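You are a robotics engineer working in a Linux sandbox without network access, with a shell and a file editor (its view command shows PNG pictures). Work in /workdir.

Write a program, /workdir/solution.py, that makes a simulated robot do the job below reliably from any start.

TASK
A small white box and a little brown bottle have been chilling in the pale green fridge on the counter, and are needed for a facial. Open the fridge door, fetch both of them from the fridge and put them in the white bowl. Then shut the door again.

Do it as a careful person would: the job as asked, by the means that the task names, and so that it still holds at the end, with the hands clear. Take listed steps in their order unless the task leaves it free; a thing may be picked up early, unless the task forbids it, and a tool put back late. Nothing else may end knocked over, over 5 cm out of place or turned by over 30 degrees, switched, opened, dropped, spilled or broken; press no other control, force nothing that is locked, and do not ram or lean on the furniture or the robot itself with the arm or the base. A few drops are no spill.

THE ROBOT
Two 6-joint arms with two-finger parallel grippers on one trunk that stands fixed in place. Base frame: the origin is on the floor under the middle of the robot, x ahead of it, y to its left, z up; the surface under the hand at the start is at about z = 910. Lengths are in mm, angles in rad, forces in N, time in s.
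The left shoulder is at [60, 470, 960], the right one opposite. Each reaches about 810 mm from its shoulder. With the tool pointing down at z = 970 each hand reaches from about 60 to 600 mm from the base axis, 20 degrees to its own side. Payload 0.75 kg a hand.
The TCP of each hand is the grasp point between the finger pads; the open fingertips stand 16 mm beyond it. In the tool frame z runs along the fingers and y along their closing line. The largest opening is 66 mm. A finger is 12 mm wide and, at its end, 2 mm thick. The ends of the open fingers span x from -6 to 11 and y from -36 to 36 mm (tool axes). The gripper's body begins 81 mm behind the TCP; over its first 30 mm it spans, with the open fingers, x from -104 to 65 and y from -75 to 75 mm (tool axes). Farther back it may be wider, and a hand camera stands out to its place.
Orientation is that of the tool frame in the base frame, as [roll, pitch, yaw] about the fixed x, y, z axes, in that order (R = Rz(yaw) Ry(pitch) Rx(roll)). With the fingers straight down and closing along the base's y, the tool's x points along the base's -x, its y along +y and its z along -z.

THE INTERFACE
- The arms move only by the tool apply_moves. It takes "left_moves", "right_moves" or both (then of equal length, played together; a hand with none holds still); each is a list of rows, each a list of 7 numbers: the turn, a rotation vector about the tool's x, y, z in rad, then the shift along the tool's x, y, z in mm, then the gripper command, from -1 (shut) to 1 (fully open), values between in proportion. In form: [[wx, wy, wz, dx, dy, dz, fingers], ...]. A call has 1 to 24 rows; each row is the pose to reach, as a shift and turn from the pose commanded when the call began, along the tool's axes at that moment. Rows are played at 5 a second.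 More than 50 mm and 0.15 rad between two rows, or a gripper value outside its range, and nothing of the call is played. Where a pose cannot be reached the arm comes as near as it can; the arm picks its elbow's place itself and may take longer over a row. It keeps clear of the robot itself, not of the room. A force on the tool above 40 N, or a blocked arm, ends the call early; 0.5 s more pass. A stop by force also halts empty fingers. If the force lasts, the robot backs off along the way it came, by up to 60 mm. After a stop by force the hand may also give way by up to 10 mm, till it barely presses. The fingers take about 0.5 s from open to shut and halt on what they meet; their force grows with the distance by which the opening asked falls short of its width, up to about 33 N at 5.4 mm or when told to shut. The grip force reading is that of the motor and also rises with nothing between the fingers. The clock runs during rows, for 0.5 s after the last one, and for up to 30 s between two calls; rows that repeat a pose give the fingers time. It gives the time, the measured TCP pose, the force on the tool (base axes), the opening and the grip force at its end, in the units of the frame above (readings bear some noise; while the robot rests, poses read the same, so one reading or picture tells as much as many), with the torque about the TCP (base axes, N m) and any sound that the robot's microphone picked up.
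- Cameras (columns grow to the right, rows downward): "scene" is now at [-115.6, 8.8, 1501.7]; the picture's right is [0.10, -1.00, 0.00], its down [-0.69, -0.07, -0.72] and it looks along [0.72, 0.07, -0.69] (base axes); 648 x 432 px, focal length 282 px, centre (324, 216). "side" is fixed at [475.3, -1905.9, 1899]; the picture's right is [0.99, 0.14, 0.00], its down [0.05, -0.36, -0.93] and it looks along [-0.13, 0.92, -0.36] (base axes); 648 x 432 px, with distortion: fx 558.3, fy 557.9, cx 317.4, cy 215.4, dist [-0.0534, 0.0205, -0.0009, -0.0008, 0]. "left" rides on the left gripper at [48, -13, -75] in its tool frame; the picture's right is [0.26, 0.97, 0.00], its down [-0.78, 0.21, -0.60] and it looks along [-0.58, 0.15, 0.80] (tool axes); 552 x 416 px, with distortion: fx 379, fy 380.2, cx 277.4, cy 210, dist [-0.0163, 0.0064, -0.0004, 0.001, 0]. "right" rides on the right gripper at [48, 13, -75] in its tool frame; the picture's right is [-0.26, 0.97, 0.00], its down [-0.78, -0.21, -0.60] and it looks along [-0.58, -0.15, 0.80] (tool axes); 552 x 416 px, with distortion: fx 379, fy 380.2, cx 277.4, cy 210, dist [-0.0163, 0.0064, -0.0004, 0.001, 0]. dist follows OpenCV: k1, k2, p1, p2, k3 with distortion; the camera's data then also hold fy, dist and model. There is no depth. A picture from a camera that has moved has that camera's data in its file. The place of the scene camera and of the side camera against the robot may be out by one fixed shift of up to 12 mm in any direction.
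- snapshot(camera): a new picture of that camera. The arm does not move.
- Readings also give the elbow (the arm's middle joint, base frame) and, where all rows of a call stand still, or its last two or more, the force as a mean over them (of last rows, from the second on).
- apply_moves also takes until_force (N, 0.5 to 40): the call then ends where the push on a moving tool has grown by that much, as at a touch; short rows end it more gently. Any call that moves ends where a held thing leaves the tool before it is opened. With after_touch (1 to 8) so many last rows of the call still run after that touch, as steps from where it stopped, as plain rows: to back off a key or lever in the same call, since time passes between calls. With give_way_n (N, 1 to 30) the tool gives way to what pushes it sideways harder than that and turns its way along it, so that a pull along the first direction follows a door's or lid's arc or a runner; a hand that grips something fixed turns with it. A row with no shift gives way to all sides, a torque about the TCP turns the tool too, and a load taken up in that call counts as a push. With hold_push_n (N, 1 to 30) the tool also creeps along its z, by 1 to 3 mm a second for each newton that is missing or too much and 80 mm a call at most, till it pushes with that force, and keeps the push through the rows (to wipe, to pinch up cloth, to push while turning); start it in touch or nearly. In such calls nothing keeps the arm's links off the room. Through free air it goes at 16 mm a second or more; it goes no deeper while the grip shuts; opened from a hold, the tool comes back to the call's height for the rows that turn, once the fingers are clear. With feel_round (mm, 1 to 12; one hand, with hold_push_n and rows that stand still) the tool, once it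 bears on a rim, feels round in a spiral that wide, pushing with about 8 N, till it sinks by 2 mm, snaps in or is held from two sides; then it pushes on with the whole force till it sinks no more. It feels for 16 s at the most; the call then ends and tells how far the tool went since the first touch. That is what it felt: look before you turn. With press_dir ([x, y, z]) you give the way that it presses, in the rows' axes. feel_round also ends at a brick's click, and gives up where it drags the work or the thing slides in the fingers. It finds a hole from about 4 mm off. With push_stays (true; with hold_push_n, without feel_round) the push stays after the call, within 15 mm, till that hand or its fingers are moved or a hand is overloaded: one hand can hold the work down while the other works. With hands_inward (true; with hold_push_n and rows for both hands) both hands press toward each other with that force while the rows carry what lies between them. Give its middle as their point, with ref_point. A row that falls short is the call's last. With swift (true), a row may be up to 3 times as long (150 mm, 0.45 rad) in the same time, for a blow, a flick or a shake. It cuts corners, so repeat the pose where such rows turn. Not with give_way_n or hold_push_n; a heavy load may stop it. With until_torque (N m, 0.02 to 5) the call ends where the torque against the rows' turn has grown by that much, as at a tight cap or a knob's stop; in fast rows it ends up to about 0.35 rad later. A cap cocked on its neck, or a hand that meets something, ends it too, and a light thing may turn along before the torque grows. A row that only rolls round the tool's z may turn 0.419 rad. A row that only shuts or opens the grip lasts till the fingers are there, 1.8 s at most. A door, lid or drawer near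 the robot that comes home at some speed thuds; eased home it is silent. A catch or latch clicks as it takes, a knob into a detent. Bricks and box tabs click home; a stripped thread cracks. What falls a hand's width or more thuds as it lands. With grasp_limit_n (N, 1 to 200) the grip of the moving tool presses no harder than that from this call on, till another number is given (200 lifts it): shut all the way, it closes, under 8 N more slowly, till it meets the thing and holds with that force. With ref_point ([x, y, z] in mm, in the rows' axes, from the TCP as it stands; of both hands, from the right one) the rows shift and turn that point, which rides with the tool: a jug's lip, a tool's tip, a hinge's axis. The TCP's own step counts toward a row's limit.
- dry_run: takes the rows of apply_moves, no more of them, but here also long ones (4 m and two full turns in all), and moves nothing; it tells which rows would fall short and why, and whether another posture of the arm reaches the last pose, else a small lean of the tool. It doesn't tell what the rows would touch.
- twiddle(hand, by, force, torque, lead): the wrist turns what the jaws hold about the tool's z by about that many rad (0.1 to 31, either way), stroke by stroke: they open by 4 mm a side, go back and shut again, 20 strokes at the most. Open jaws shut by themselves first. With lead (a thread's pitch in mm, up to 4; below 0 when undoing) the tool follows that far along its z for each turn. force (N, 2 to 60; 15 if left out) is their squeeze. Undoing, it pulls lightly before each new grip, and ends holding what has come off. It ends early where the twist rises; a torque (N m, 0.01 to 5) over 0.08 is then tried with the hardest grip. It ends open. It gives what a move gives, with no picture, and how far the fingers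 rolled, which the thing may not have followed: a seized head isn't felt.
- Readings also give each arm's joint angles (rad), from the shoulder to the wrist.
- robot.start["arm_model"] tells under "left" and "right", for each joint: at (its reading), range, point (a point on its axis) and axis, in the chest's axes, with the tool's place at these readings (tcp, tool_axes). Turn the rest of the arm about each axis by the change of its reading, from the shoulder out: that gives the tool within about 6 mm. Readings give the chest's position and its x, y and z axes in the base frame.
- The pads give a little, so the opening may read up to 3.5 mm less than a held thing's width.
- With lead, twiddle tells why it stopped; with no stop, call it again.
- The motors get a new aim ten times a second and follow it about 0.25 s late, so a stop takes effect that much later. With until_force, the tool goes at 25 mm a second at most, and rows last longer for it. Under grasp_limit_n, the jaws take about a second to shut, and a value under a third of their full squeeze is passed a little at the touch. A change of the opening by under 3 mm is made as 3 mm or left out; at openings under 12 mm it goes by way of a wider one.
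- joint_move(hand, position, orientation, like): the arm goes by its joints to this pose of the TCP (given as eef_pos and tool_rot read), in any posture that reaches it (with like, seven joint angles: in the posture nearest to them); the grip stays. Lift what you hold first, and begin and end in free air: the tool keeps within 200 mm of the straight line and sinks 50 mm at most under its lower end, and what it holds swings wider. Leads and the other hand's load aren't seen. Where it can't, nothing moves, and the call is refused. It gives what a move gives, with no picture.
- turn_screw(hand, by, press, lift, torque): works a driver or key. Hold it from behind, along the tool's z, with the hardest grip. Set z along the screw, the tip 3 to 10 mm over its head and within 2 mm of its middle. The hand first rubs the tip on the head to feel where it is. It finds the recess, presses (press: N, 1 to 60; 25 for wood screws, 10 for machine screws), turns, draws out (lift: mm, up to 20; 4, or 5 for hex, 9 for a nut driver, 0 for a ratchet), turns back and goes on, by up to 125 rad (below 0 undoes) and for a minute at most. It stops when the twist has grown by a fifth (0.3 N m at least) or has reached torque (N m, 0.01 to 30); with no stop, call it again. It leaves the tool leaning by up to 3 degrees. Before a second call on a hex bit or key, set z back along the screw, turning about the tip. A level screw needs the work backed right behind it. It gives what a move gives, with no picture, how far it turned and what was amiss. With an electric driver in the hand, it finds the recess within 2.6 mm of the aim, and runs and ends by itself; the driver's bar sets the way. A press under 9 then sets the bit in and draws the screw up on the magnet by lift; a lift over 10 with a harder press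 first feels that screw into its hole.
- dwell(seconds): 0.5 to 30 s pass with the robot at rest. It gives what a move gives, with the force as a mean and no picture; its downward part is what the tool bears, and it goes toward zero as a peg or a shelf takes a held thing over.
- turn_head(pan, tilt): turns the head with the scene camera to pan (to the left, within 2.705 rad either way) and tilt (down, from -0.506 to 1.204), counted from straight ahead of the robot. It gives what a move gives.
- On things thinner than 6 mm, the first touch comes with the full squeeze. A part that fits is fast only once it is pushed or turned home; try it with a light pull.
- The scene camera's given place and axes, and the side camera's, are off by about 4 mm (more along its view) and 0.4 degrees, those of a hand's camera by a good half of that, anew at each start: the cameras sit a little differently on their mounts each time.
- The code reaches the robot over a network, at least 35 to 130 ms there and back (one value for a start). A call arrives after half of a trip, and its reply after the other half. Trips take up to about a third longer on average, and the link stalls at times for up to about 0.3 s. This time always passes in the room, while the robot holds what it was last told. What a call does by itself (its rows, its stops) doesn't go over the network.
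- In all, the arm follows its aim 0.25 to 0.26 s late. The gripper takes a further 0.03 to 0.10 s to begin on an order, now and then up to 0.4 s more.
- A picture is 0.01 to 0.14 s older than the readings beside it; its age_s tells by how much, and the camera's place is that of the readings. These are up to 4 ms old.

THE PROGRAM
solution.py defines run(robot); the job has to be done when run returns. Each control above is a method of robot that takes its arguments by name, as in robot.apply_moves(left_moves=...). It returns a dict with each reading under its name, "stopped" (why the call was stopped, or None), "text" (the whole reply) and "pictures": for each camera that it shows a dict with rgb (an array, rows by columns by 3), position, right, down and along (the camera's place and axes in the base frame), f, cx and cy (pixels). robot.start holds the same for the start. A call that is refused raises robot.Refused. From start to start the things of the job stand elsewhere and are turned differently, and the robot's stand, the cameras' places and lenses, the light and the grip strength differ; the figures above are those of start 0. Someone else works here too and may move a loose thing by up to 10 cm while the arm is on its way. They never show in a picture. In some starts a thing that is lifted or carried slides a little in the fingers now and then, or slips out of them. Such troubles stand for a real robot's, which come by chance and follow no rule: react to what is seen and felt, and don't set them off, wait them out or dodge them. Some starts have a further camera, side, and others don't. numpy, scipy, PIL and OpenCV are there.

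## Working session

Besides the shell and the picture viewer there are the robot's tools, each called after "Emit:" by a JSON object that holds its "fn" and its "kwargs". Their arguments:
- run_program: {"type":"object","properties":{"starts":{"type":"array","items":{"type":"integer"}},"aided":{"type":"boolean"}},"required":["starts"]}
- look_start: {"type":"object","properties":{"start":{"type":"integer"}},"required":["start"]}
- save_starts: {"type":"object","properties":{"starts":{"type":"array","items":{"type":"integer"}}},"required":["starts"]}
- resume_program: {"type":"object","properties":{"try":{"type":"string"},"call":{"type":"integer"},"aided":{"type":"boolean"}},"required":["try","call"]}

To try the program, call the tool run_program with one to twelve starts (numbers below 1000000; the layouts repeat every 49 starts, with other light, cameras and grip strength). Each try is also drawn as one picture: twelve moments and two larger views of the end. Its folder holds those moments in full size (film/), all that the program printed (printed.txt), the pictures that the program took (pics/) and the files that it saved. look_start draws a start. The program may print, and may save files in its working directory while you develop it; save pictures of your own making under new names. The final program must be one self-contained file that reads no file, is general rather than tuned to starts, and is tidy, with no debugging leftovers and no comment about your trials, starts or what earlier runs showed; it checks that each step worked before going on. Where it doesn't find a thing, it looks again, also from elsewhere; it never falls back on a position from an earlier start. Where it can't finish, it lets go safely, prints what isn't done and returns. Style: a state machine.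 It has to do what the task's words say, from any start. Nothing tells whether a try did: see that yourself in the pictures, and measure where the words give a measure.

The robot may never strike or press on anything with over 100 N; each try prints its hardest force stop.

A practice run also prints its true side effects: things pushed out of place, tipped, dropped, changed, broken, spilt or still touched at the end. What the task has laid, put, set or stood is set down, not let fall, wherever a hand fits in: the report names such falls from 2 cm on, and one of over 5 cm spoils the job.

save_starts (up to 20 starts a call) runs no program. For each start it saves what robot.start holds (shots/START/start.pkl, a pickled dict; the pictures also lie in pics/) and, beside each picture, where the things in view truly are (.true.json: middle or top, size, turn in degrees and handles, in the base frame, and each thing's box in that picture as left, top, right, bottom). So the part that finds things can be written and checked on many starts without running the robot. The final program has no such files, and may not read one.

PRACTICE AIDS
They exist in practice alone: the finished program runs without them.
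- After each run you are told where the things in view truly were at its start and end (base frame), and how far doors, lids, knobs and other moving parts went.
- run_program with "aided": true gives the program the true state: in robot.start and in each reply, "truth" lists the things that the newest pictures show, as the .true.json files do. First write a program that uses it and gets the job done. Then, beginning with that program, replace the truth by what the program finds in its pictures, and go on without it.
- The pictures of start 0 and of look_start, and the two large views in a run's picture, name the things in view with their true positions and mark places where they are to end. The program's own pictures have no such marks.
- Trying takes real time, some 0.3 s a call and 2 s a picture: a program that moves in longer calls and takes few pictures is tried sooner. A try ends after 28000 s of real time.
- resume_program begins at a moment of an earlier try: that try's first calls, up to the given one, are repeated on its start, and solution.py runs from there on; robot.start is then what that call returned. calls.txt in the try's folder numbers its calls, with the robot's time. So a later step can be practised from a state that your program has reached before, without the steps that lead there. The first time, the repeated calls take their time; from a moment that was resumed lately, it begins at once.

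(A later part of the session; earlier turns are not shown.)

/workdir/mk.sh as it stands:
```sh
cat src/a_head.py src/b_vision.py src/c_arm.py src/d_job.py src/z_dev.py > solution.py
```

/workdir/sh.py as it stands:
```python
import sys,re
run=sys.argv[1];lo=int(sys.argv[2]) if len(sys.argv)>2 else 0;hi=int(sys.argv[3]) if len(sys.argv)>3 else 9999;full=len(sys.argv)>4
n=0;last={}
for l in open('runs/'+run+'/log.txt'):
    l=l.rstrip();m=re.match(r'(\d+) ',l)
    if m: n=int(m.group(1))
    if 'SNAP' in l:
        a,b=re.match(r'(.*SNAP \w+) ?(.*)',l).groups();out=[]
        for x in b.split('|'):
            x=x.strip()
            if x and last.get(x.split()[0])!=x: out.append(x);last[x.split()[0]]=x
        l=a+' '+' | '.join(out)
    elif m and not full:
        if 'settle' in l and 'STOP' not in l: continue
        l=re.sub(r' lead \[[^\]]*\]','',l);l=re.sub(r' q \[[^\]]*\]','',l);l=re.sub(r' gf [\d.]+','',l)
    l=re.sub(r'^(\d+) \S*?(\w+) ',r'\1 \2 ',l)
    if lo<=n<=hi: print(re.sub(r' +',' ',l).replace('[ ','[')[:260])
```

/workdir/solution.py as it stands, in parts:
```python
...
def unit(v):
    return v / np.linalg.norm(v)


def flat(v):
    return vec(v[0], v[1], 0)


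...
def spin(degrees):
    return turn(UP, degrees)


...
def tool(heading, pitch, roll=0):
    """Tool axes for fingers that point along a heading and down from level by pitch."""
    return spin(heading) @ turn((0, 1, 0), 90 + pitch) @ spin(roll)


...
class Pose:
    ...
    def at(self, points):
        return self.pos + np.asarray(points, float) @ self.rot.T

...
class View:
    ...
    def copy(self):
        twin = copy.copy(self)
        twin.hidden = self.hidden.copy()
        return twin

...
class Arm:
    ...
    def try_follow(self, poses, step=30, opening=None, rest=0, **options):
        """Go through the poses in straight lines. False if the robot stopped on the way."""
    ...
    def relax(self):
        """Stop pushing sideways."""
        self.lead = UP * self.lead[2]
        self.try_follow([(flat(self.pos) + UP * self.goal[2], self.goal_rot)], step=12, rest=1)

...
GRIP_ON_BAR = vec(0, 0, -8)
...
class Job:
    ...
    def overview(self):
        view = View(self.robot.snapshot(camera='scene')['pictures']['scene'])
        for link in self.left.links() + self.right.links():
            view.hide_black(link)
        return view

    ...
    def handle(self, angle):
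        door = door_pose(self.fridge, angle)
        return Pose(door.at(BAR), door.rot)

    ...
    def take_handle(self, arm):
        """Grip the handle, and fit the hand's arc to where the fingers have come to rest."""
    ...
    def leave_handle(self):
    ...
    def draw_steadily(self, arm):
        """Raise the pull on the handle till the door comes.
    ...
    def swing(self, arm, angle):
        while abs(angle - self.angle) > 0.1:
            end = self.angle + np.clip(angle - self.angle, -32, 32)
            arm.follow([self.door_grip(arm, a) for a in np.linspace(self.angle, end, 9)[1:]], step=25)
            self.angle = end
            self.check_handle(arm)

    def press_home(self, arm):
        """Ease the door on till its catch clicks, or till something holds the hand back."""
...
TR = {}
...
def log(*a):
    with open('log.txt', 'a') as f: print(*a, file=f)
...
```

```bash
cd /workdir && python3 sh.py 027_start127 20 62 | cut -c1-200; python3 sh.py 027_start115 50 90 | cut -c1-200 | grep -v "^ advance" | tail -32; for s in 102 108 142 124 146 117 138 110; do echo $s $(grep advance runs/027_start$s/log.txt | awk '{printf "%s/%s/%s ", $2,$4,$6}') $(grep "slid" runs/027_start$s/log.txt); done
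```

```text
20 take_handle l t24 at [441.5 7.1 1079.3] err [-0.1 0.1 -0.4] F [-8.9 18.1 -3.5] w 32.1
21 take_handle l t26 at [465.3 3.4 1072.9] err [-0.2 -0.2 -0.4] F [-10.4 19.1 -4. ] w 32.1
22 grip l t27 at [465.8 1.8 1072.6] err [0.3 -1.8 -0.7] F [-5. 4.3 1.3] w 11.1
 anchor [0.3 -1.8 0. ] shift [-8.5 -3.2 0. ] angle 0.0
23 overview SNAP scene door [513, -99, 1070] -0.0
 see_cabinet [666.1 -106.3 910. ] 0.1 q0.73 s0.30
24 draw_steadily l t28 at [465.8 1.8 1072.5] err [1.3 -1.5 -0.8] F [4.6 -9.6 5. ] w 11.1
 advance 0.0 R 10.3 T 2.8 draw 2.0 swivel 0.0
25 draw_steadily l t28 at [465.7 1.8 1072.5] err [2.3 -2.7 -0.8] F [9.1 -16.6 6.7] w 11.1
 advance 0.1 R 18.5 T 4.0 draw 3.6 swivel 0.0
26 draw_steadily l t29 at [465.5 1.8 1072.5] err [4.4 -1.4 -0.8] F [9.3 -11.9 4.4] w 11.1
 advance 0.3 R 15.1 T 0.8 draw 4.1 swivel -0.2
27 draw_steadily l t30 at [465.2 1.8 1072.7] err [7. -0.6 -0.6] F [15.1 -18.2 5.4] w 11.1
 advance 0.6 R 23.6 T 0.5 draw 5.4 swivel -0.5
28 draw_steadily l t31 at [465. 1.8 1072.7] err [8.9 1. -0.6] F [16.6 -19.1 5.2] w 11.1
 advance 0.8 R 25.3 T -0.0 draw 5.5 swivel -0.7
29 draw_steadily l t32 at [464.8 1.8 1072.7] err [10.7 2.7 -0.6] F [16.4 -11.8 3.2] w 11.1
 advance 1.0 R 19.7 T -4.7 draw 5.5 swivel -1.0
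30 draw_steadily l t32 at [464.4 1.6 1072.6] err [13.2 3.3 -0.7] F [25.3 -28.9 6.4] w 11.1
 advance 1.4 R 38.4 T -0.2 draw 6.8 swivel -1.2
31 draw_steadily l t33 at [464.3 1.5 1072.6] err [14.2 6. -0.7] F [19.3 -12.3 0.7] w 11.1
 advance 1.5 R 21.9 T -6.5 draw 5.3 swivel -1.5
32 draw_steadily l t34 at [464.3 1.5 1072.6] err [17.1 6.7 -0.7] F [27.2 -26.4 6.4] w 11.1
 advance 1.5 R 37.8 T -3.3 draw 6.6 swivel -1.7
33 draw_steadily l t35 at [464.2 1.5 1072.6] err [18.4 9.3 -0.7] F [20.8 -10.3 2. ] w 11.1
 advance 1.6 R 21.4 T -9.0 draw 5.5 swivel -2.0
34 draw_steadily l t35 at [464.1 1.5 1072.6] err [19.4 7.8 -0.7] F [27.3 -21.7 4.6] w 11.1
 advance 1.7 R 34.3 T -6.4 draw 7.3 swivel -2.0
35 draw_steadily l t36 at [464.7 1.6 1072.5] err [22.1 9.6 -0.8] F [1.3 3.5 -1.7] w 11.1 STOP stopped in row 1 (left hand): the force on the tool passed its limit at 40 N (the readings are from after 
 advance 1.1 R -1.8 T -3.3 draw 7.3 swivel -2.2
36 draw_steadily l t37 at [463.7 1.7 1072.4] err [20.1 10.9 -0.9] F [22.9 -7.6 -4.7] w 11.1
 advance 2.1 R 20.7 T -12.3 draw 5.8 swivel -2.2
37 draw_steadily l t38 at [453.7 -0.5 1072.3] err [11.4 7.1 -1. ] F [10.9 -13.5 -0.9] w 10.8
 advance 12.1 R 17.3 T 0.6 draw 7.8 swivel -2.2
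38 draw_steadily l t39 at [449.2 -1.1 1072.4] err [8.4 4.6 -0.9] F [11.9 -18.6 0.7] w 10.8
 advance 16.6 R 21.8 T 3.2 draw 10.3 swivel -2.2
39 draw_steadily l t40 at [441.2 -2.6 1072.9] err [1.5 5.7 -0.4] F [-9.2 26.3 -11.3] w 9.6
40 draw_steadily l t40 at [435.6 -3.9 1073.2] err [-1.3 1.5 -0.1] F [-6.4 17.9 -11.2] w 9.6
41 unlatch l t41 at [429.4 -5.3 1073.3] err [-3. -0.8 0. ] F [-7.3 19.2 -10.4] w 9.6
42 overview SNAP scene door [491, -98, 1070] 9.3
 see_cabinet [665.8 -106.3 910. ] 0.2 q0.73 s0.31
 see_bowl [413.5 190.1 910. ] q0.68 s0.42
 slid 0.3 came 36.4
43 swing l t44 at [354.3 -40.2 1073.9] err [-1.1 -0.5 0.6] F [0.3 -4.8 1.3] w 9.3 STOP stopped in row 8 (left hand): the force on the tool passed its limit at 40 N (the readings are from after the
!! open_door: the left arm was stopped: stopped in row 8 (left hand): the force on the tool passed its limit at 40 N (the readings are from after the stop); the commanded pose is now the measured one
== regain_door
44 relax l t45 at [354.3 -40.2 1073.9] err [0. 0. 9.9] F [-0.7 -4.9 1.6] w 9.3
45 grip l t46 at [354.3 -40.2 1074.1] err [0. 0. 10.1] F [-3.3 22.5 -4.9] w 36.3
46 leave_handle l t50 at [233.5 28.4 1163.4] err [0.1 -4.7 4.7] F [0.5 -24.5 6. ] w 36.3
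47 joint_move l t52 at [264.1 449.4 1201.4] err [30.7 416.3 42.7] F [6.6 -2.9 8.8] w 36.3
48 travel l t53 at [263.3 449.4 1201.2] err [3.3 -0.6 1.2] F [7.1 -2.9 11.9] w 66.0
49 travel r t54 at [261.6 -451.1 1201.4] err [1.6 -1.1 1.4] F [-0.8 0.1 0.1] w 66.0
50 overview SNAP scene door [446, -110, 1070] 29.2
 see_door [477.6 -226.4 910. ] 23.1 q0.48 s0.43
 see_cabinet [665.5 -104.5 910. ] -1.2 q0.94 s0.35
 see_bowl [411.5 189. 910. ] q1.00 s0.70
== clear_way
 lack -80.1
== open_door
51 travel r t55 at [261.6 -451.1 1201.4] err [1.6 -1.1 1.4] F [-0.7 0.1 -0.8] w 66.0
 far look 230 leeway 42
52 sight_handle r t57 at [174.1 -152. 1081. ] err [1.9 -0.1 6. ] F [1.3 0.1 7.8] w 66.0
53 look SNAP right 
 handle far [-21.8 13.4 27.8] q0.93
54 sight_handle r t60 at [267.4 -55.5 1107.7] err [1.8 -2.5 -1.2] F [-4.4 -12.4 -5.1] w 66.0
56 look SNAP right 
 handle near [-18.5 7.7 19.1] q0.94 shift [-18.4 7.7 0. ]
57 sight_handle r t62 at [296.2 -38.7 1089. ] err [-0.2 -0.5 0.7] F [-5.1 -15.2 -3.8] w 66.0
58 look SNAP right 
 handle near [-19.2 6.4 15.2] q0.94 shift [-18. 7.1 0. ]
59 take_handle r t64 at [319.1 -21.7 1071.8] err [-1.8 -0.7 1.4] F [-6.8 -13.4 -3.3] w 32.1
60 take_handle r t65 at [336.7 -8.7 1059.5] err [-1.5 -0.5 2. ] F [-6.3 -14.6 -2.2] w 32.1
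61 grip r t66 at [340.1 -10.4 1059.8] err [1.9 -2.2 2.3] F [-4.1 -17.8 0.1] w 11.1
 anchor [0.9 -2.8 0. ] shift [-16.1 4.9 0. ] angle 24.2
62 swing r t68 at [262.6 -109.8 1059. ] err [16. -3.1 1.4] F [15.9 9.7 3.8] w 9.0
 anchor [0.6 -0.8 0. ] shift [23.5 8.6 0. ] angle 4.2
67 swing l t73 at [435.6 85.1 1071.4] err [5.7 13.9 -1.9] F [-11.6 31.2 0. ] w 11.8
68 relax l t74 at [437.7 86.5 1071.2] err [2.1 1.4 -2.1] F [4.6 -13.6 6.6] w 11.8
69 grip l t76 at [437.9 86.6 1071.6] err [2.3 1.5 -1.7] F [1.1 0.9 -0.3] w 35.7
70 leave_handle l t79 at [336.2 81.6 1151.3] err [1.1 -7.3 -15.3] F [2.1 1.7 -7.5] w 35.7
71 joint_move l t81 at [264.8 449.6 1201.5] err [-70.3 360.7 34.9] F [8.1 -2.9 11.2] w 35.7
72 overview SNAP scene door [520, -2, 1070] 18.4 | fridge [719, 0, 1065] -90.0
 see_door [537.8 -135.6 910. ] 21.3 q0.79 s0.53
 see_cabinet [668.5 -4.2 910. ] 1.1 q0.59 s0.35
 see_bowl [386.7 205.8 910. ] q1.00 s0.70
73 travel r t82 at [261. -452.9 1200.2] err [1. -2.9 0.2] F [0.1 0.5 0.1] w 65.9
 far look 230 leeway 22
74 sight_handle r t85 at [254.7 -78.3 1076.1] err [2.5 -5. 1.1] F [-2.3 -13. -2.8] w 65.9
75 look SNAP right 
 handle far [21.1 6.5 -3.8] q0.90
76 sight_handle r t88 at [377.4 23.4 1102.7] err [0.6 -2.1 2.8] F [-7.7 -15.8 -2.7] w 65.9
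78 look SNAP right 
 handle near [24.8 20.1 2.9] q0.81 shift [16. 12.7 0. ]
79 sight_handle r t90 at [398.8 53.3 1080.3] err [0.2 -2.4 -2.6] F [-10.1 -16.5 -2.6] w 65.9
81 look SNAP right 
 handle near [24.8 17.3 1.4] q0.79 shift [16.7 11.6 0. ]
82 take_handle r t92 at [423.4 75.3 1069.1] err [0.4 -0.4 1.1] F [-10.5 -17.1 -1.7] w 31.9
83 take_handle r t94 at [439.3 92.9 1058.8] err [-0.6 2.1 1.4] F [-10.6 -21.7 -3.7] w 31.9
84 grip r t95 at [444.6 90. 1059.3] err [4.7 -0.8 1.9] F [-9.6 -21. 0.1] w 10.3
 anchor [4.1 -2.4 0. ] shift [21.4 10.8 0. ] angle 20.2
85 swing r t97 at [345.7 3.5 1062.3] err [-2.4 6.7 4.7] F [4.4 18. 9.7] w 9.7
86 swing r t99 at [309.4 -123.9 1062.9] err [-6.2 9.6 5.3] F [-0.9 10.7 8.8] w 9.0
87 swing r t102 at [313.5 -172.1 1063.1] err [-7.9 6.8 5.5] F [-8.1 4. 4.8] w 8.8
88 grip r t103 at [320.7 -178.8 1061.7] err [-0.7 0.1 4.1] F [-3.4 -1.3 3.1] w 26.5
== find_item
89 grip l t104 at [262.6 449.2 1200.5] err [2.6 -0.8 0.5] F [4.9 -2.4 8.8] w 65.7
90 withdraw l t105 at [271.8 354.4 1198.5] err [-1.5 4.4 -1.5] F [-6.6 5.5 -12.5] w 65.7
102 0.0/3.7/-1.2 0.2/17.8/1.7 0.4/20.2/3.8 0.5/23.3/0.3 0.8/20.5/-1.4 1.1/23.0/-4.4 1.3/31.9/-3.1 1.4/27.5/-4.3 2.5/24.5/-7.7 2.9/28.2/-2.1 8.2/12.7/-1.2 11.2/12.5/-1.2 14.3/13.0/0.8 slid 0.3 came 34.5
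108 0.0/10.8/4.1 0.1/13.0/2.6 0.3/19.4/2.8 0.4/25.2/1.4 0.6/25.1/1.0 0.7/16.4/-4.3 0.8/31.8/-0.9 1.0/34.5/-0.5 0.9/20.8/-5.7 1.0/35.8/-4.1 1.2/27.5/-6.5 9.9/13.3/0.2 18.4/15.4/3.4 slid 0.3 came 33.9
142 -0.0/13.7/5.7 0.1/16.2/3.2 0.4/17.1/0.3 0.8/27.2/2.2 0.9/14.8/-1.7 1.1/32.1/1.8 1.2/21.0/-3.8 1.5/34.3/-0.4 1.5/22.2/-6.5 1.6/38.4/-4.5 1.8/31.7/-6.1 1.9/28.1/-9.3 8.6/12.7/-1.7 14.6/13.3/-1.2 slid 0.1 came 33.5
124 -0.1/5.9/3.9 0.2/15.2/2.9 0.4/20.6/2.5 0.7/20.9/-0.0 0.9/24.7/2.2 1.0/25.1/-0.4 1.1/24.4/-3.4 1.1/24.8/-4.7 1.5/37.4/-1.8 1.7/25.4/-5.8 1.8/35.4/-3.8 1.9/31.4/-3.6 4.5/22.4/-3.3 10.1/14.1/-0.7 12.2/13.8/1.6 slid 0.6 came 33.7
146 0.3/8.4/-1.0 0.4/15.5/0.3 0.4/19.0/0.3 0.6/23.3/0.6 0.9/25.4/-2.1 0.9/24.8/0.6 0.9/23.5/-1.0 1.1/30.4/-3.1 2.1/20.8/-3.6 7.8/14.2/1.1 9.8/15.6/2.5 12.0/15.7/2.5 slid 0.3 came 33.4
117 -0.1/9.0/4.1 -0.0/15.6/4.0 0.3/17.7/0.9 0.7/23.8/-1.7 0.9/25.6/-0.2 1.0/22.7/-2.8 1.1/25.3/-4.7 1.9/30.2/-2.5 2.4/28.2/-4.2 6.6/12.4/-1.3 9.3/13.5/-1.5 13.3/15.6/3.7 slid 0.2 came 34.9
138 0.0/5.9/3.4 0.5/18.0/3.5 0.8/15.1/1.0 0.9/20.3/-0.2 1.4/28.3/1.8 1.5/19.8/-2.8 1.7/28.7/-3.1 1.8/24.8/-4.4 2.1/26.8/-3.7 6.2/16.6/-0.3 10.5/17.6/2.4 13.1/17.7/1.2 slid 0.0 came 35.8
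110 0.1/10.3/6.5 0.3/11.9/6.3 0.4/17.4/4.0 0.7/21.1/2.5 1.0/24.6/1.6 1.1/28.4/1.0 1.2/19.7/-5.2 1.5/33.7/-2.7 1.6/28.1/-6.5 2.5/30.5/-5.8 12.0/10.2/-1.3 15.7/12.6/1.2 slid 1.3 came 33.7
```

```bash
cd /workdir && grep -E "^(21|26|30|34|38|42) " runs/027_start118/log.txt | sed -E 's/ +/ /g' | cut -c1-220; python3 sh.py 027_start115 49 67 | cut -c1-160 | grep -v "^ advance"; python3 sh.py 027_start127 61 75 | cut -c1-200; cat runs/027_start118/calls.txt | sed -n '21,22p;42,43p' | cut -c1-600
```

```text
21 open_door.take_handle.grip l t25 at [ 454.2 98. 1071.5] err [ 0.3 1. -1.8] lead [ 1.2 -1.9 8.1] F [-9. 8.7 1.1] w 11.8 gf 22.2 q [1.04, 0.22, 0.0, 1.73, -1.52, 0.86, 1.83] 
26 open_door.unlatch.draw_steadily l t28 at [ 453.1 98.7 1071.5] err [ 5. -2.2 -1.8] lead [0. 0. 8.1] F [ 15.8 -16.9 4.1] w 11.8 gf 22.1 q [1.04, 0.22, 0.0, 1.74, -1.55, 0.86, 1.84] 
30 open_door.unlatch.draw_steadily l t31 at [ 452.2 98.5 1071.5] err [10.7 2.6 -1.8] lead [0. 0. 8.1] F [ 25.1 -17. 2.7] w 11.8 gf 22.1 q [1.04, 0.22, 0.0, 1.75, -1.56, 0.86, 1.84] 
34 open_door.unlatch.draw_steadily l t34 at [ 450.7 98.6 1071.2] err [15.8 7.7 -2.1] lead [0. 0. 8.1] F [ 26.9 -13.1 0.4] w 11.8 gf 22.1 q [1.04, 0.22, 0.0, 1.76, -1.56, 0.86, 1.85] 
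38 open_door.unlatch.draw_steadily l t38 at [ 446.2 98.6 1070.4] err [18.9 11.6 -2.9] lead [0. 0. 8.1] F [ 28. -16.2 1.6] w 11.8 gf 21.9 q [1.05, 0.21, 0.0, 1.77, -1.56, 0.86, 1.85] 
42 open_door.unlatch.draw_steadily l t41 at [ 441.1 97.4 1069.8] err [21.6 14.2 -3.5] lead [0. 0. 8.1] F [ 28.9 -10.9 2.4] w 11.8 gf 22.5 q [1.07, 0.2, 0.0, 1.78, -1.56, 0.88, 1.85] 
49 relax l t50 at [487.8 105.1 1076.7] err [-0.4 0.2 3.4] F [-7. 9.5 -4. ] w 0.0
50 grip l t51 at [487.9 104.7 1077.8] err [-0.3 -0.2 4.5] F [-5.8 9.7 -3.8] w 35.9
51 leave_handle l t54 at [383.2 126.1 1164.1] err [0.7 -2. -2.5] F [2.4 1.9 -9.5] w 35.9
52 joint_move l t56 at [264.3 449.4 1196.5] err [-118.2 321.3 29.9] F [0.8 -1.9 -10.5] w 35.9
53 travel l t58 at [264.2 449.8 1196.7] err [4.2 -0.2 -3.3] F [0.3 1.6 0.3] w 65.9
54 travel r t59 at [260.9 -452.9 1200.2] err [0.9 -2.9 0.2] F [-0.4 0. -0.6] w 65.9
55 overview SNAP scene door [562, 1, 1070] 0.0
 see_door [545.5 -137.8 910. ] 4.2 q0.62 s0.53
 see_cabinet [668.7 -3.1 910. ] -0.0 q0.59 s0.34
 see_bowl [386.5 205.8 910. ] q1.00 s0.70
== clear_way
 lack -38.2
== open_door
56 travel l t60 at [264.2 449.7 1196.7] err [4.2 -0.3 -3.3] F [1.3 2.5 0.9] w 65.9
 far look 230 leeway 54
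57 sight_handle l t62 at [286.3 130.5 1073.9] err [-3.6 5.8 -1.1] F [-2.9 13.5 -4.1] w 65.9
58 look SNAP left 
 handle far [23.2 16.1 3.6] q0.97
59 sight_handle l t65 at [421.1 129.5 1093.7] err [-5. 3.2 -5.4] F [-6.5 9.6 -1.4] w 65.9
61 look SNAP left 
 handle near [32.1 9.1 5.5] q0.71 shift [22.8 9.7 0. ]
62 sight_handle l t67 at [462.7 114.5 1089.1] err [-1.5 -1.9 0.3] F [-9.8 13.1 -1.7] w 65.9
63 look SNAP left 
 handle near [27.7 9.3 3.6] q0.77 shift [22.8 9.3 0. ]
64 take_handle l t68 at [498.2 112.8 1079.7] err [0.4 -0.3 -0. ] F [-12. 12. -2.3] w 31.9
65 take_handle l t70 at [522.1 110.7 1070.7] err [0.2 -0.2 -2.6] F [-13.7 12.4 -1.2] w 31.9
66 grip l t71 at [522.6 110.2 1070.9] err [0.7 -0.7 -2.4] F [-13. 12.7 -0.3] w 11.8
 anchor [0.6 -0.8 0. ] shift [23.5 8.6 0. ] angle 4.2
67 swing l t73 at [435.6 85.1 1071.4] err [5.7 13.9 -1.9] F [-11.6 31.2 0. ] w 11.8
61 grip r t66 at [340.1 -10.4 1059.8] err [1.9 -2.2 2.3] F [-4.1 -17.8 0.1] w 11.1
 anchor [0.9 -2.8 0. ] shift [-16.1 4.9 0. ] angle 24.2
62 swing r t68 at [262.6 -109.8 1059. ] err [16. -3.1 1.4] F [15.9 9.7 3.8] w 9.0
63 swing r t70 at [226.8 -239.2 1050. ] err [8.6 -1.2 -7.6] F [18.5 13.3 -7.6] w 9.0
64 swing r t72 at [227.7 -269.8 1051.8] err [5.9 -3.3 -5.8] F [8.2 7.8 -14.2] w 8.7
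65 grip r t74 at [223.9 -267.7 1056.1] err [2.1 -1.2 -1.5] F [1.3 1.7 -5.8] w 25.8
== find_item
66 grip l t75 at [262.4 449.7 1200.6] err [2.4 -0.3 0.6] F [3. -1.2 2.1] w 66.0
67 withdraw l t76 at [270.9 354. 1199.9] err [-2.4 4. -0.1] F [-6.3 5. -12.8] w 66.0
68 joint_move l t79 at [280.6 297.4 1199.4] err [7.3 -52.6 -0.6] F [2.9 -8.8 9.7] w 66.0
69 overview SNAP scene door [328, -212, 1070] 110.9 | fridge [667, -103, 1065] -92.0 | bottle [541, -34, 1005] 80.0 | box [530, -97, 1010] 80.0
 see_bowl [411.7 189.1 910. ] q1.00 s0.70
 see_cabinet [654.8 -102.4 910. ] -10.3 q0.79 s0.50
 see_in_fridge bottle [544.3 -39.5 1004.5] s0.60
 see_in_fridge box [536.9 -102.2 1010.5] s0.50
== pick
 plan bottle merit 7.2 -15 30.0 room 8 stretch 570
70 pick l t82 at [460.4 -4.1 1070.1] err [-1.8 2.4 -3.4] F [-6.4 9.5 0.2] w 66.0
73 look SNAP left fridge [651, -98, 1065] -100.0
 item [-14.5 -2.3 2. ] [2.6 5.4 -0.3] q0.79
74 pick l t86 at [493. -23.6 1049.9] err [-0.1 -0.4 -2.7] F [-13. 19.1 -4.6] w 66.0
21 24.8 s apply_moves
22 24.9 s snapshot
42 40.8 s apply_moves
43 42.2 s apply_moves
```

```bash
cd /workdir && for d in runs/02[67]_*; do echo ${d:5} $(grep -m1 "take_handle.grip" $d/log.txt | sed -E 's/.* w ([0-9.]+) gf ([0-9.]+).*/w \1 gf \2/') steps $(awk '/advance/{n++} /slid|RESULT|!!/{print n; exit}' $d/log.txt); done; python3 sh.py 027_start142 | grep -A32 "== lift" | cut -c1-190 | sed -n '1,5p;34,75p'
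```

```text
026_start10 w 11.7 gf 28.8 steps 13
026_start12 w 9.0 gf 26.1 steps 10
026_start16 w 11.5 gf 26.8 steps 12
026_start18 w 9.9 gf 25.8 steps 13
026_start19 w 10.5 gf 27.5 steps 10
026_start20 w 9.6 gf 28.3 steps 14
026_start4 w 11.8 gf 32.5 steps 14
026_start44 w 10.1 gf 21.2 steps 13
027_start102 w 11.6 gf 26.8 steps 13
027_start106 w 11.7 gf 22.6 steps 20
027_start108 w 11.8 gf 26.8 steps 13
027_start110 w 9.9 gf 32.9 steps 12
027_start115 w 11.8 gf 25.6 steps 20
027_start117 w 9.6 gf 25.0 steps 12
027_start118 w 11.8 gf 22.2 steps 20
027_start124 w 12.5 gf 33.1 steps 15
027_start127 w 11.1 gf 25.0 steps 15
027_start138 w 11.4 gf 26.0 steps 12
027_start142 w 11.7 gf 26.0 steps 14
027_start146 w 11.9 gf 32.7 steps 12
== lift
76 carry l t90 at [553. -52.5 1048.8] err [1. 1.1 -3. ] F [-14.4 22.4 -4.5] w 11.0
77 carry l t91 at [538.6 -50.2 1032.2] err [4.5 -3.1 -31.6] F [-15.3 23.2 -8.4] w 11.0 STOP stopped in row 2 (left hand): the force on the tool passed its limit at 40 N (the readings are fro
78 carry l t93 at [538.4 -50.1 1042.6] err [4.3 -3. -21.2] F [-7. 11.8 -2. ] w 11.0 STOP stopped in row 3 (left hand): the force on the tool passed its limit at 40 N (the readings are from a
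79 carry l t94 at [538. -49.9 1045.2] err [3.9 -2.8 -18.6] F [-3.8 8.5 -9.6] w 11.0
--
== lift
112 carry l t131 at [554.8 -122.1 1042.2] err [0.6 -0.4 -29.2] F [-4. 6.7 -6.9] w 42.7
114 carry l t133 at [543.6 -109.4 1067.8] err [4.3 -2.5 -15.6] F [-21.9 30.3 -10.2] w 42.7 STOP stopped in row 2 (left hand): the force on the tool passed its limit at 40 N (the readings are
115 carry l t134 at [543.6 -110.1 1068.4] err [4.3 -3.2 -15. ] F [-8.8 12.2 -4. ] w 42.5 STOP stopped in row 3 (left hand): the force on the tool passed its limit at 40 N (the readings are f
116 carry l t136 at [542.7 -110.3 1069. ] err [3.4 -3.4 -14.4] F [-15.9 22.4 -6.9] w 42.5 STOP stopped in row 3 (left hand): the force on the tool passed its limit at 40 N (the readings are 
117 carry l t137 at [541.5 -110.4 1071.9] err [2.2 -3.5 -11.5] F [-10.8 15. -4.6] w 42.5 STOP stopped in row 3 (left hand): the force on the tool passed its limit at 40 N (the readings are f
!! lift: the left arm was stopped: stopped in row 3 (left hand): the force on the tool passed its limit at 40 N (the readings are from after the stop); the commanded pose is now the measured
== lift
118 carry l t138 at [541.5 -114.7 1059.3] err [-12.7 7. -12.1] F [18.3 -27.6 4.6] w 42.5 STOP stopped in row 2 (left hand): the force on the tool passed its limit at 40 N (the readings are f
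119 carry l t139 at [541.9 -120. 1057.6] err [-12.3 1.7 -13.8] F [18.1 -28.1 3.8] w 42.5 STOP stopped in row 2 (left hand): the force on the tool passed its limit at 40 N (the readings are f
120 carry l t141 at [539.5 -120.7 1077.5] err [-14.7 1. 6.1] F [-1.5 2.8 0.3] w 42.5 STOP stopped in row 3 (left hand): the force on the tool passed its limit at 40 N (the readings are from 
121 carry l t142 at [540.2 -121.3 1076.5] err [-14. 0.4 5.1] F [-16.1 23.8 -7.7] w 42.5 STOP stopped in row 1 (left hand): the force on the tool passed its limit at 40 N (the readings are fr
!! lift: the left arm was stopped: stopped in row 1 (left hand): the force on the tool passed its limit at 40 N (the readings are from after the stop); the commanded pose is now the measured
== lift
122 carry l t143 at [539.7 -123.7 1078.2] err [-14.5 -2. 6.8] F [-26.7 30.4 -10.1] w 42.2
123 carry l t145 at [533.2 -116.4 1072.6] err [-6.1 -9.5 -10.8] F [-17.5 25.7 -9. ] w 42.5 STOP stopped in row 2 (left hand): the force on the tool passed its limit at 40 N (the readings are
124 carry l t146 at [541.1 -111.5 1072.3] err [1.8 -4.6 -11.1] F [14.8 -22.5 0. ] w 42.5
125 carry l t147 at [536.9 -109.5 1083.2] err [48.5 -52.9 -28.2] F [-22.4 29.4 -7.4] w 42.5 STOP stopped in row 2 (left hand): the force on the tool passed its limit at 40 N (the readings ar
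126 carry l t149 at [492.4 -58.8 1112.8] err [4. -2.2 1.4] F [15.7 -22.4 3.7] w 42.5
== place
127 carry l t150 at [491.6 -58.5 1112.3] err [3.2 -1.9 -1.6] F [7.4 -10.3 -5.3] w 42.5
128 carry l t152 at [330.5 157.4 1131.5] err [0.4 -2.4 17.6] F [6.4 -13. 2.2] w 42.5
129 overview SNAP scene door [370, -242, 1070] 96.3 | fridge [672, -103, 1065] -89.0 | box [320, 161, 1099] 114.0
 see_bowl [377. 148. 910.] q1.00 s0.61
130 look SNAP left box [320, 162, 1099] 114.0
 held [1.4 -1.2 -11.9] [46.9 -0.4 0. ] q0.54
131 carry l t156 at [361.8 148.8 1137.7] err [-5.3 5.6 21.9] F [-6.9 11.1 -6.1] w 42.5
132 overview SNAP scene box [352, 151, 1106] 114.0
 see_bowl [377.2 148. 910. ] q1.00 s0.64
133 look SNAP left 
 held [2.2 -0.4 -10.5] [46.7 -0.4 0.3] q0.49
134 carry l t161 at [369.6 142.1 1052.2] err [-1.1 -0.3 29.7] F [0.3 -1.4 6.3] w 42.5
137 carry l t165 at [374.2 141.3 1000.6] err [0.7 -0.1 3.1] F [1.2 -3. 6.6] w 42.5
138 grip l t166 at [374.2 141.3 1000.4] err [0.7 -0.1 2.9] F [0.6 0.5 0.1] w 58.3
139 place l t168 at [344. 152.6 1023.6] err [1.7 -0.4 -9.6] F [7.6 -13.1 -3.5] w 58.3
140 sight_bowl l t169 at [337.6 160.1 1057.4] err [-0.7 2.8 -15.5] F [-2. -2.2 -9.3] w 66.0
141 overview SNAP scene bottle [404, 135, 960] 90.0 | box [362, 145, 966] 114.0
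 see_bowl [377.1 148.2 910. ] q0.97 s0.53
142 look SNAP left 
 spot_bowl [3.5 -6.5 3.1] [-1.2 0.3 0. ] q0.99
 marks box 6940
```

```bash
cd /workdir && cat > x6.py <<'E'

class Job(Job):
    hd = -8
    def door_grip(self, arm, angle):
        pos = self.handle(angle).at(GRIP_ON_BAR) + arm.shift
        rot = tool(self.fridge.yaw + self.hd + 0.7 * angle, 15)
        return pos - rot[:, 2], rot
    def open_door(self):
        arm = self.left
        for self.hd, modes in ((-8, (('tug', 24), ('tug', 34))), (-65, (('steady', 0), ('tug', 24), ('tug', 40)))):
          for mode, amount in modes:
            if arm.width < 5 and self.on_handle: self.leave_handle()
            self.take_handle(arm)
            self.overview(); f0 = np.array(TR['door']['centre']); start = arm.pos.copy()
            pos, rot = self.door_grip(arm, 0)
            way = unit(flat(self.handle(0).pos - self.fridge.pos))
            if mode == 'steady': self.draw_steadily(arm)
            else: arm.try_follow([(pos + (way if self.hd > -20 else spin(15) @ way) * amount, rot)], step=48)
            st = arm.stopped; w = arm.width
            self.overview(); a1 = TR['door'].get('now')
            if arm.width > 5:
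                arm.try_follow([self.door_grip(arm, 8)], step=8); self.angle = 8.0
            self.overview(); a2 = TR['door'].get('now'); f1 = np.array(TR['door']['centre'])
            arm.heard_click = False
            if a2 > 1 and arm.width > 5:
                self.swing(arm, 6); self.press_home(arm); arm.relax()
            else:
                arm.try_follow([self.door_grip(arm, 0)], step=8) if arm.width > 5 else None
            self.angle = 0.0
            self.overview()
            log('RESULT', self.hd, mode, amount, a1, a2, 'stop' if st else '', 'w', w, arm.width, 'click', arm.heard_click, 'door moved', f1 - f0, np.array(TR['door']['centre']) - f0, TR['door'].get('now'))
            if self.hd == -8: self.leave_handle()
          self.leave_handle()
        return None
E
sh mk.sh && cat x6.py >> solution.py
```

```text
(no output)
```

Emit:
{"fn": "run_program", "kwargs": {"starts": [118,106,115,108], "aided": true}}

```text
start 118: the program ran to its end; ended at 278 s after 272 calls; force stops 2, the hardest at 40 N; side effects: none; picture: runs/028_start118/film.png
truly, at the start (base frame, mm): skincare fridge door middle [513.0, 1.0, 1070.0], turned to 0.0 degrees (shut 0.0, open 115.0); manicure soak bowl middle [365.0, 318.0, 938.0], turned -35.0 degrees; cooling globe middle [450.0, 460.0, 972.0], turned 90.0 degrees; jade roller middle [600.0, 283.0, 918.0], turned 180.0 degrees; jade roller stone middle [600.0, 345.0, 921.0], turned to 1.6 degrees (shut 0.0, open 360.0); skincare fridge middle [670.0, 0.0, 1065.0], turned -90.0 degrees; cooling globe middle [570.0, 460.0, 972.0], turned 90.0 degrees
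truly, at the end (base frame, mm): skincare fridge door middle [501.0, 14.0, 1070.0], turned to 0.0 degrees (shut 0.0, open 115.0); manicure soak bowl middle [365.0, 318.0, 938.0], turned -35.0 degrees; cooling globe middle [450.0, 460.0, 972.0], turned 90.0 degrees; coconut oil bottle middle [480.0, 560.0, 979.0], turned -90.0 degrees; almond oil bottle middle [480.0, 660.0, 979.0], turned -90.0 degrees; cooling globe middle [570.0, 460.0, 972.0], turned 90.0 degrees; jade roller stone middle [600.0, 345.0, 921.0], turned to 1.6 degrees (shut 0.0, open 360.0)
truly, parts that move: skincare fridge door turns from 0 (shut) to 115 (open) degrees: 0 at the start, 0 to 10 on the way, 0 at the end; jade roller stone turns from 0 (shut) to 360 (open) degrees: 1.6 at the start, 1.6 to 1.6 on the way, 1.6 at the end
open_door: the left arm was stopped: stopped in row 3 (left hand): the force on the tool passed its limit at 40 N (the readings are from after the stop); the commanded pose is now the measured one
open_door: the handle is not between the fingers

start 106: the program ran to its end; ended at 122 s after 124 calls; force stops 4, the hardest at 40 N; side effects: none; picture: runs/028_start106/film.png
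truly, at the start (base frame, mm): skincare fridge door middle [563.0, 51.0, 1070.0], turned to 0.0 degrees (shut 0.0, open 115.0); manicure soak bowl middle [520.0, 339.0, 938.0], turned 76.0 degrees
truly, at the end (base frame, mm): skincare fridge door middle [561.0, 53.0, 1070.0], turned to 0.0 degrees (shut 0.0, open 115.0); manicure soak bowl middle [520.0, 339.0, 938.0], turned 76.0 degrees; cooling globe middle [500.0, 510.0, 972.0], turned 90.0 degrees; coconut oil bottle middle [530.0, 610.0, 979.0], turned -90.0 degrees; almond oil bottle middle [530.0, 710.0, 979.0], turned -90.0 degrees; cooling globe middle [620.0, 510.0, 972.0], turned 90.0 degrees
truly, parts that move: skincare fridge door turns from 0 (shut) to 115 (open) degrees: 0 at the start, 0 to 6.1 on the way, 0 at the end; jade roller stone turns from 0 (shut) to 360 (open) degrees: 1.6 at the start, 1.6 to 1.6 on the way, 1.6 at the end; massage oil warmer power switch turns from -10 (shut) to 10 (open) degrees: -10 at the start, -10 to -10 on the way, -10 at the end

start 115: the program ran to its end; ended at 145 s after 138 calls; force stops 1, the hardest at 40 N; side effects: none; picture: runs/028_start115/film.png
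truly, at the start (base frame, mm): skincare fridge door middle [563.0, 1.0, 1070.0], turned to 0.0 degrees (shut 0.0, open 115.0); manicure soak bowl middle [404.0, 213.0, 938.0], turned 94.0 degrees; skincare fridge power switch middle [630.0, -139.0, 960.0], turned to -10.0 degrees (shut -10.0, open 10.0)
truly, at the end (base frame, mm): skincare fridge door middle [565.0, -6.0, 1070.0], turned to 0.0 degrees (shut 0.0, open 115.0); manicure soak bowl middle [404.0, 213.0, 938.0], turned 94.0 degrees; cooling globe middle [500.0, 460.0, 972.0], turned 90.0 degrees; coconut oil bottle middle [530.0, 560.0, 979.0], turned -90.0 degrees; almond oil bottle middle [530.0, 660.0, 979.0], turned -90.0 degrees; cooling globe middle [620.0, 460.0, 972.0], turned 90.0 degrees
truly, parts that move: skincare fridge door turns from 0 (shut) to 115 (open) degrees: 0 at the start, 0 to 9.5 on the way, 0 at the end; skincare fridge power switch turns from -10 (shut) to 10 (open) degrees: -10 at the start, -10 to -10 on the way, -10 at the end; jade roller stone turns from 0 (shut) to 360 (open) degrees: 1.6 at the start, 1.6 to 1.6 on the way, 1.6 at the end; massage oil warmer power switch turns from -10 (shut) to 10 (open) degrees: -10 at the start, -10 to -10 on the way, -10 at the end

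start 108: the program ran to its end; ended at 134 s after 134 calls; force stops 2, the hardest at 40 N; side effects: none; picture: runs/028_start108/film.png
truly, at the start (base frame, mm): skincare fridge door middle [463.0, -149.0, 1070.0], turned to 0.0 degrees (shut 0.0, open 115.0); manicure soak bowl middle [345.0, 131.0, 938.0], turned 146.0 degrees; eye gel box middle [500.0, -170.0, 1010.0], turned 90.0 degrees; almond oil bottle middle [430.0, 510.0, 979.0], turned -90.0 degrees; coconut oil bottle middle [430.0, 410.0, 979.0], turned -90.0 degrees; cooling globe middle [400.0, 310.0, 972.0], turned 90.0 degrees; teal wax pot middle [400.0, 630.0, 954.0], turned 90.0 degrees; skincare fridge power switch middle [530.0, -289.0, 960.0], turned to -10.0 degrees (shut -10.0, open 10.0); cooling globe middle [520.0, 310.0, 972.0], turned 90.0 degrees; skincare fridge middle [620.0, -150.0, 1065.0], turned -90.0 degrees; massage oil warmer power switch middle [626.0, 455.0, 945.0], turned to -10.0 degrees (shut -10.0, open 10.0); massage oil warmer middle [680.0, 450.0, 965.0], turned -90.0 degrees
truly, at the end (base frame, mm): skincare fridge door middle [454.0, -138.0, 1070.0], turned to 0.0 degrees (shut 0.0, open 115.0); manicure soak bowl middle [345.0, 131.0, 938.0], turned 146.0 degrees; eye gel box middle [490.0, -163.0, 1010.0], turned 86.0 degrees; coconut oil bottle middle [430.0, 410.0, 979.0], turned -90.0 degrees; almond oil bottle middle [430.0, 510.0, 979.0], turned -90.0 degrees; cooling globe middle [400.0, 310.0, 972.0], turned 90.0 degrees; teal wax pot middle [400.0, 630.0, 954.0], turned 90.0 degrees; skincare fridge power switch middle [511.0, -283.0, 960.0], turned to -10.0 degrees (shut -10.0, open 10.0); cooling globe middle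 [520.0, 310.0, 972.0], turned 90.0 degrees
truly, parts that move: skincare fridge door turns from 0 (shut) to 115 (open) degrees: 0 at the start, 0 to 10.6 on the way, 0 at the end; skincare fridge power switch turns from -10 (shut) to 10 (open) degrees: -10 at the start, -10 to -10 on the way, -10 at the end; massage oil warmer power switch turns from -10 (shut) to 10 (open) degrees: -10 at the start, -10 to -10 on the way, -10 at the end; jade roller stone turns from 0 (shut) to 360 (open) degrees: 1.6 at the start, 1.6 to 1.6 on the way, 1.6 at the end
```

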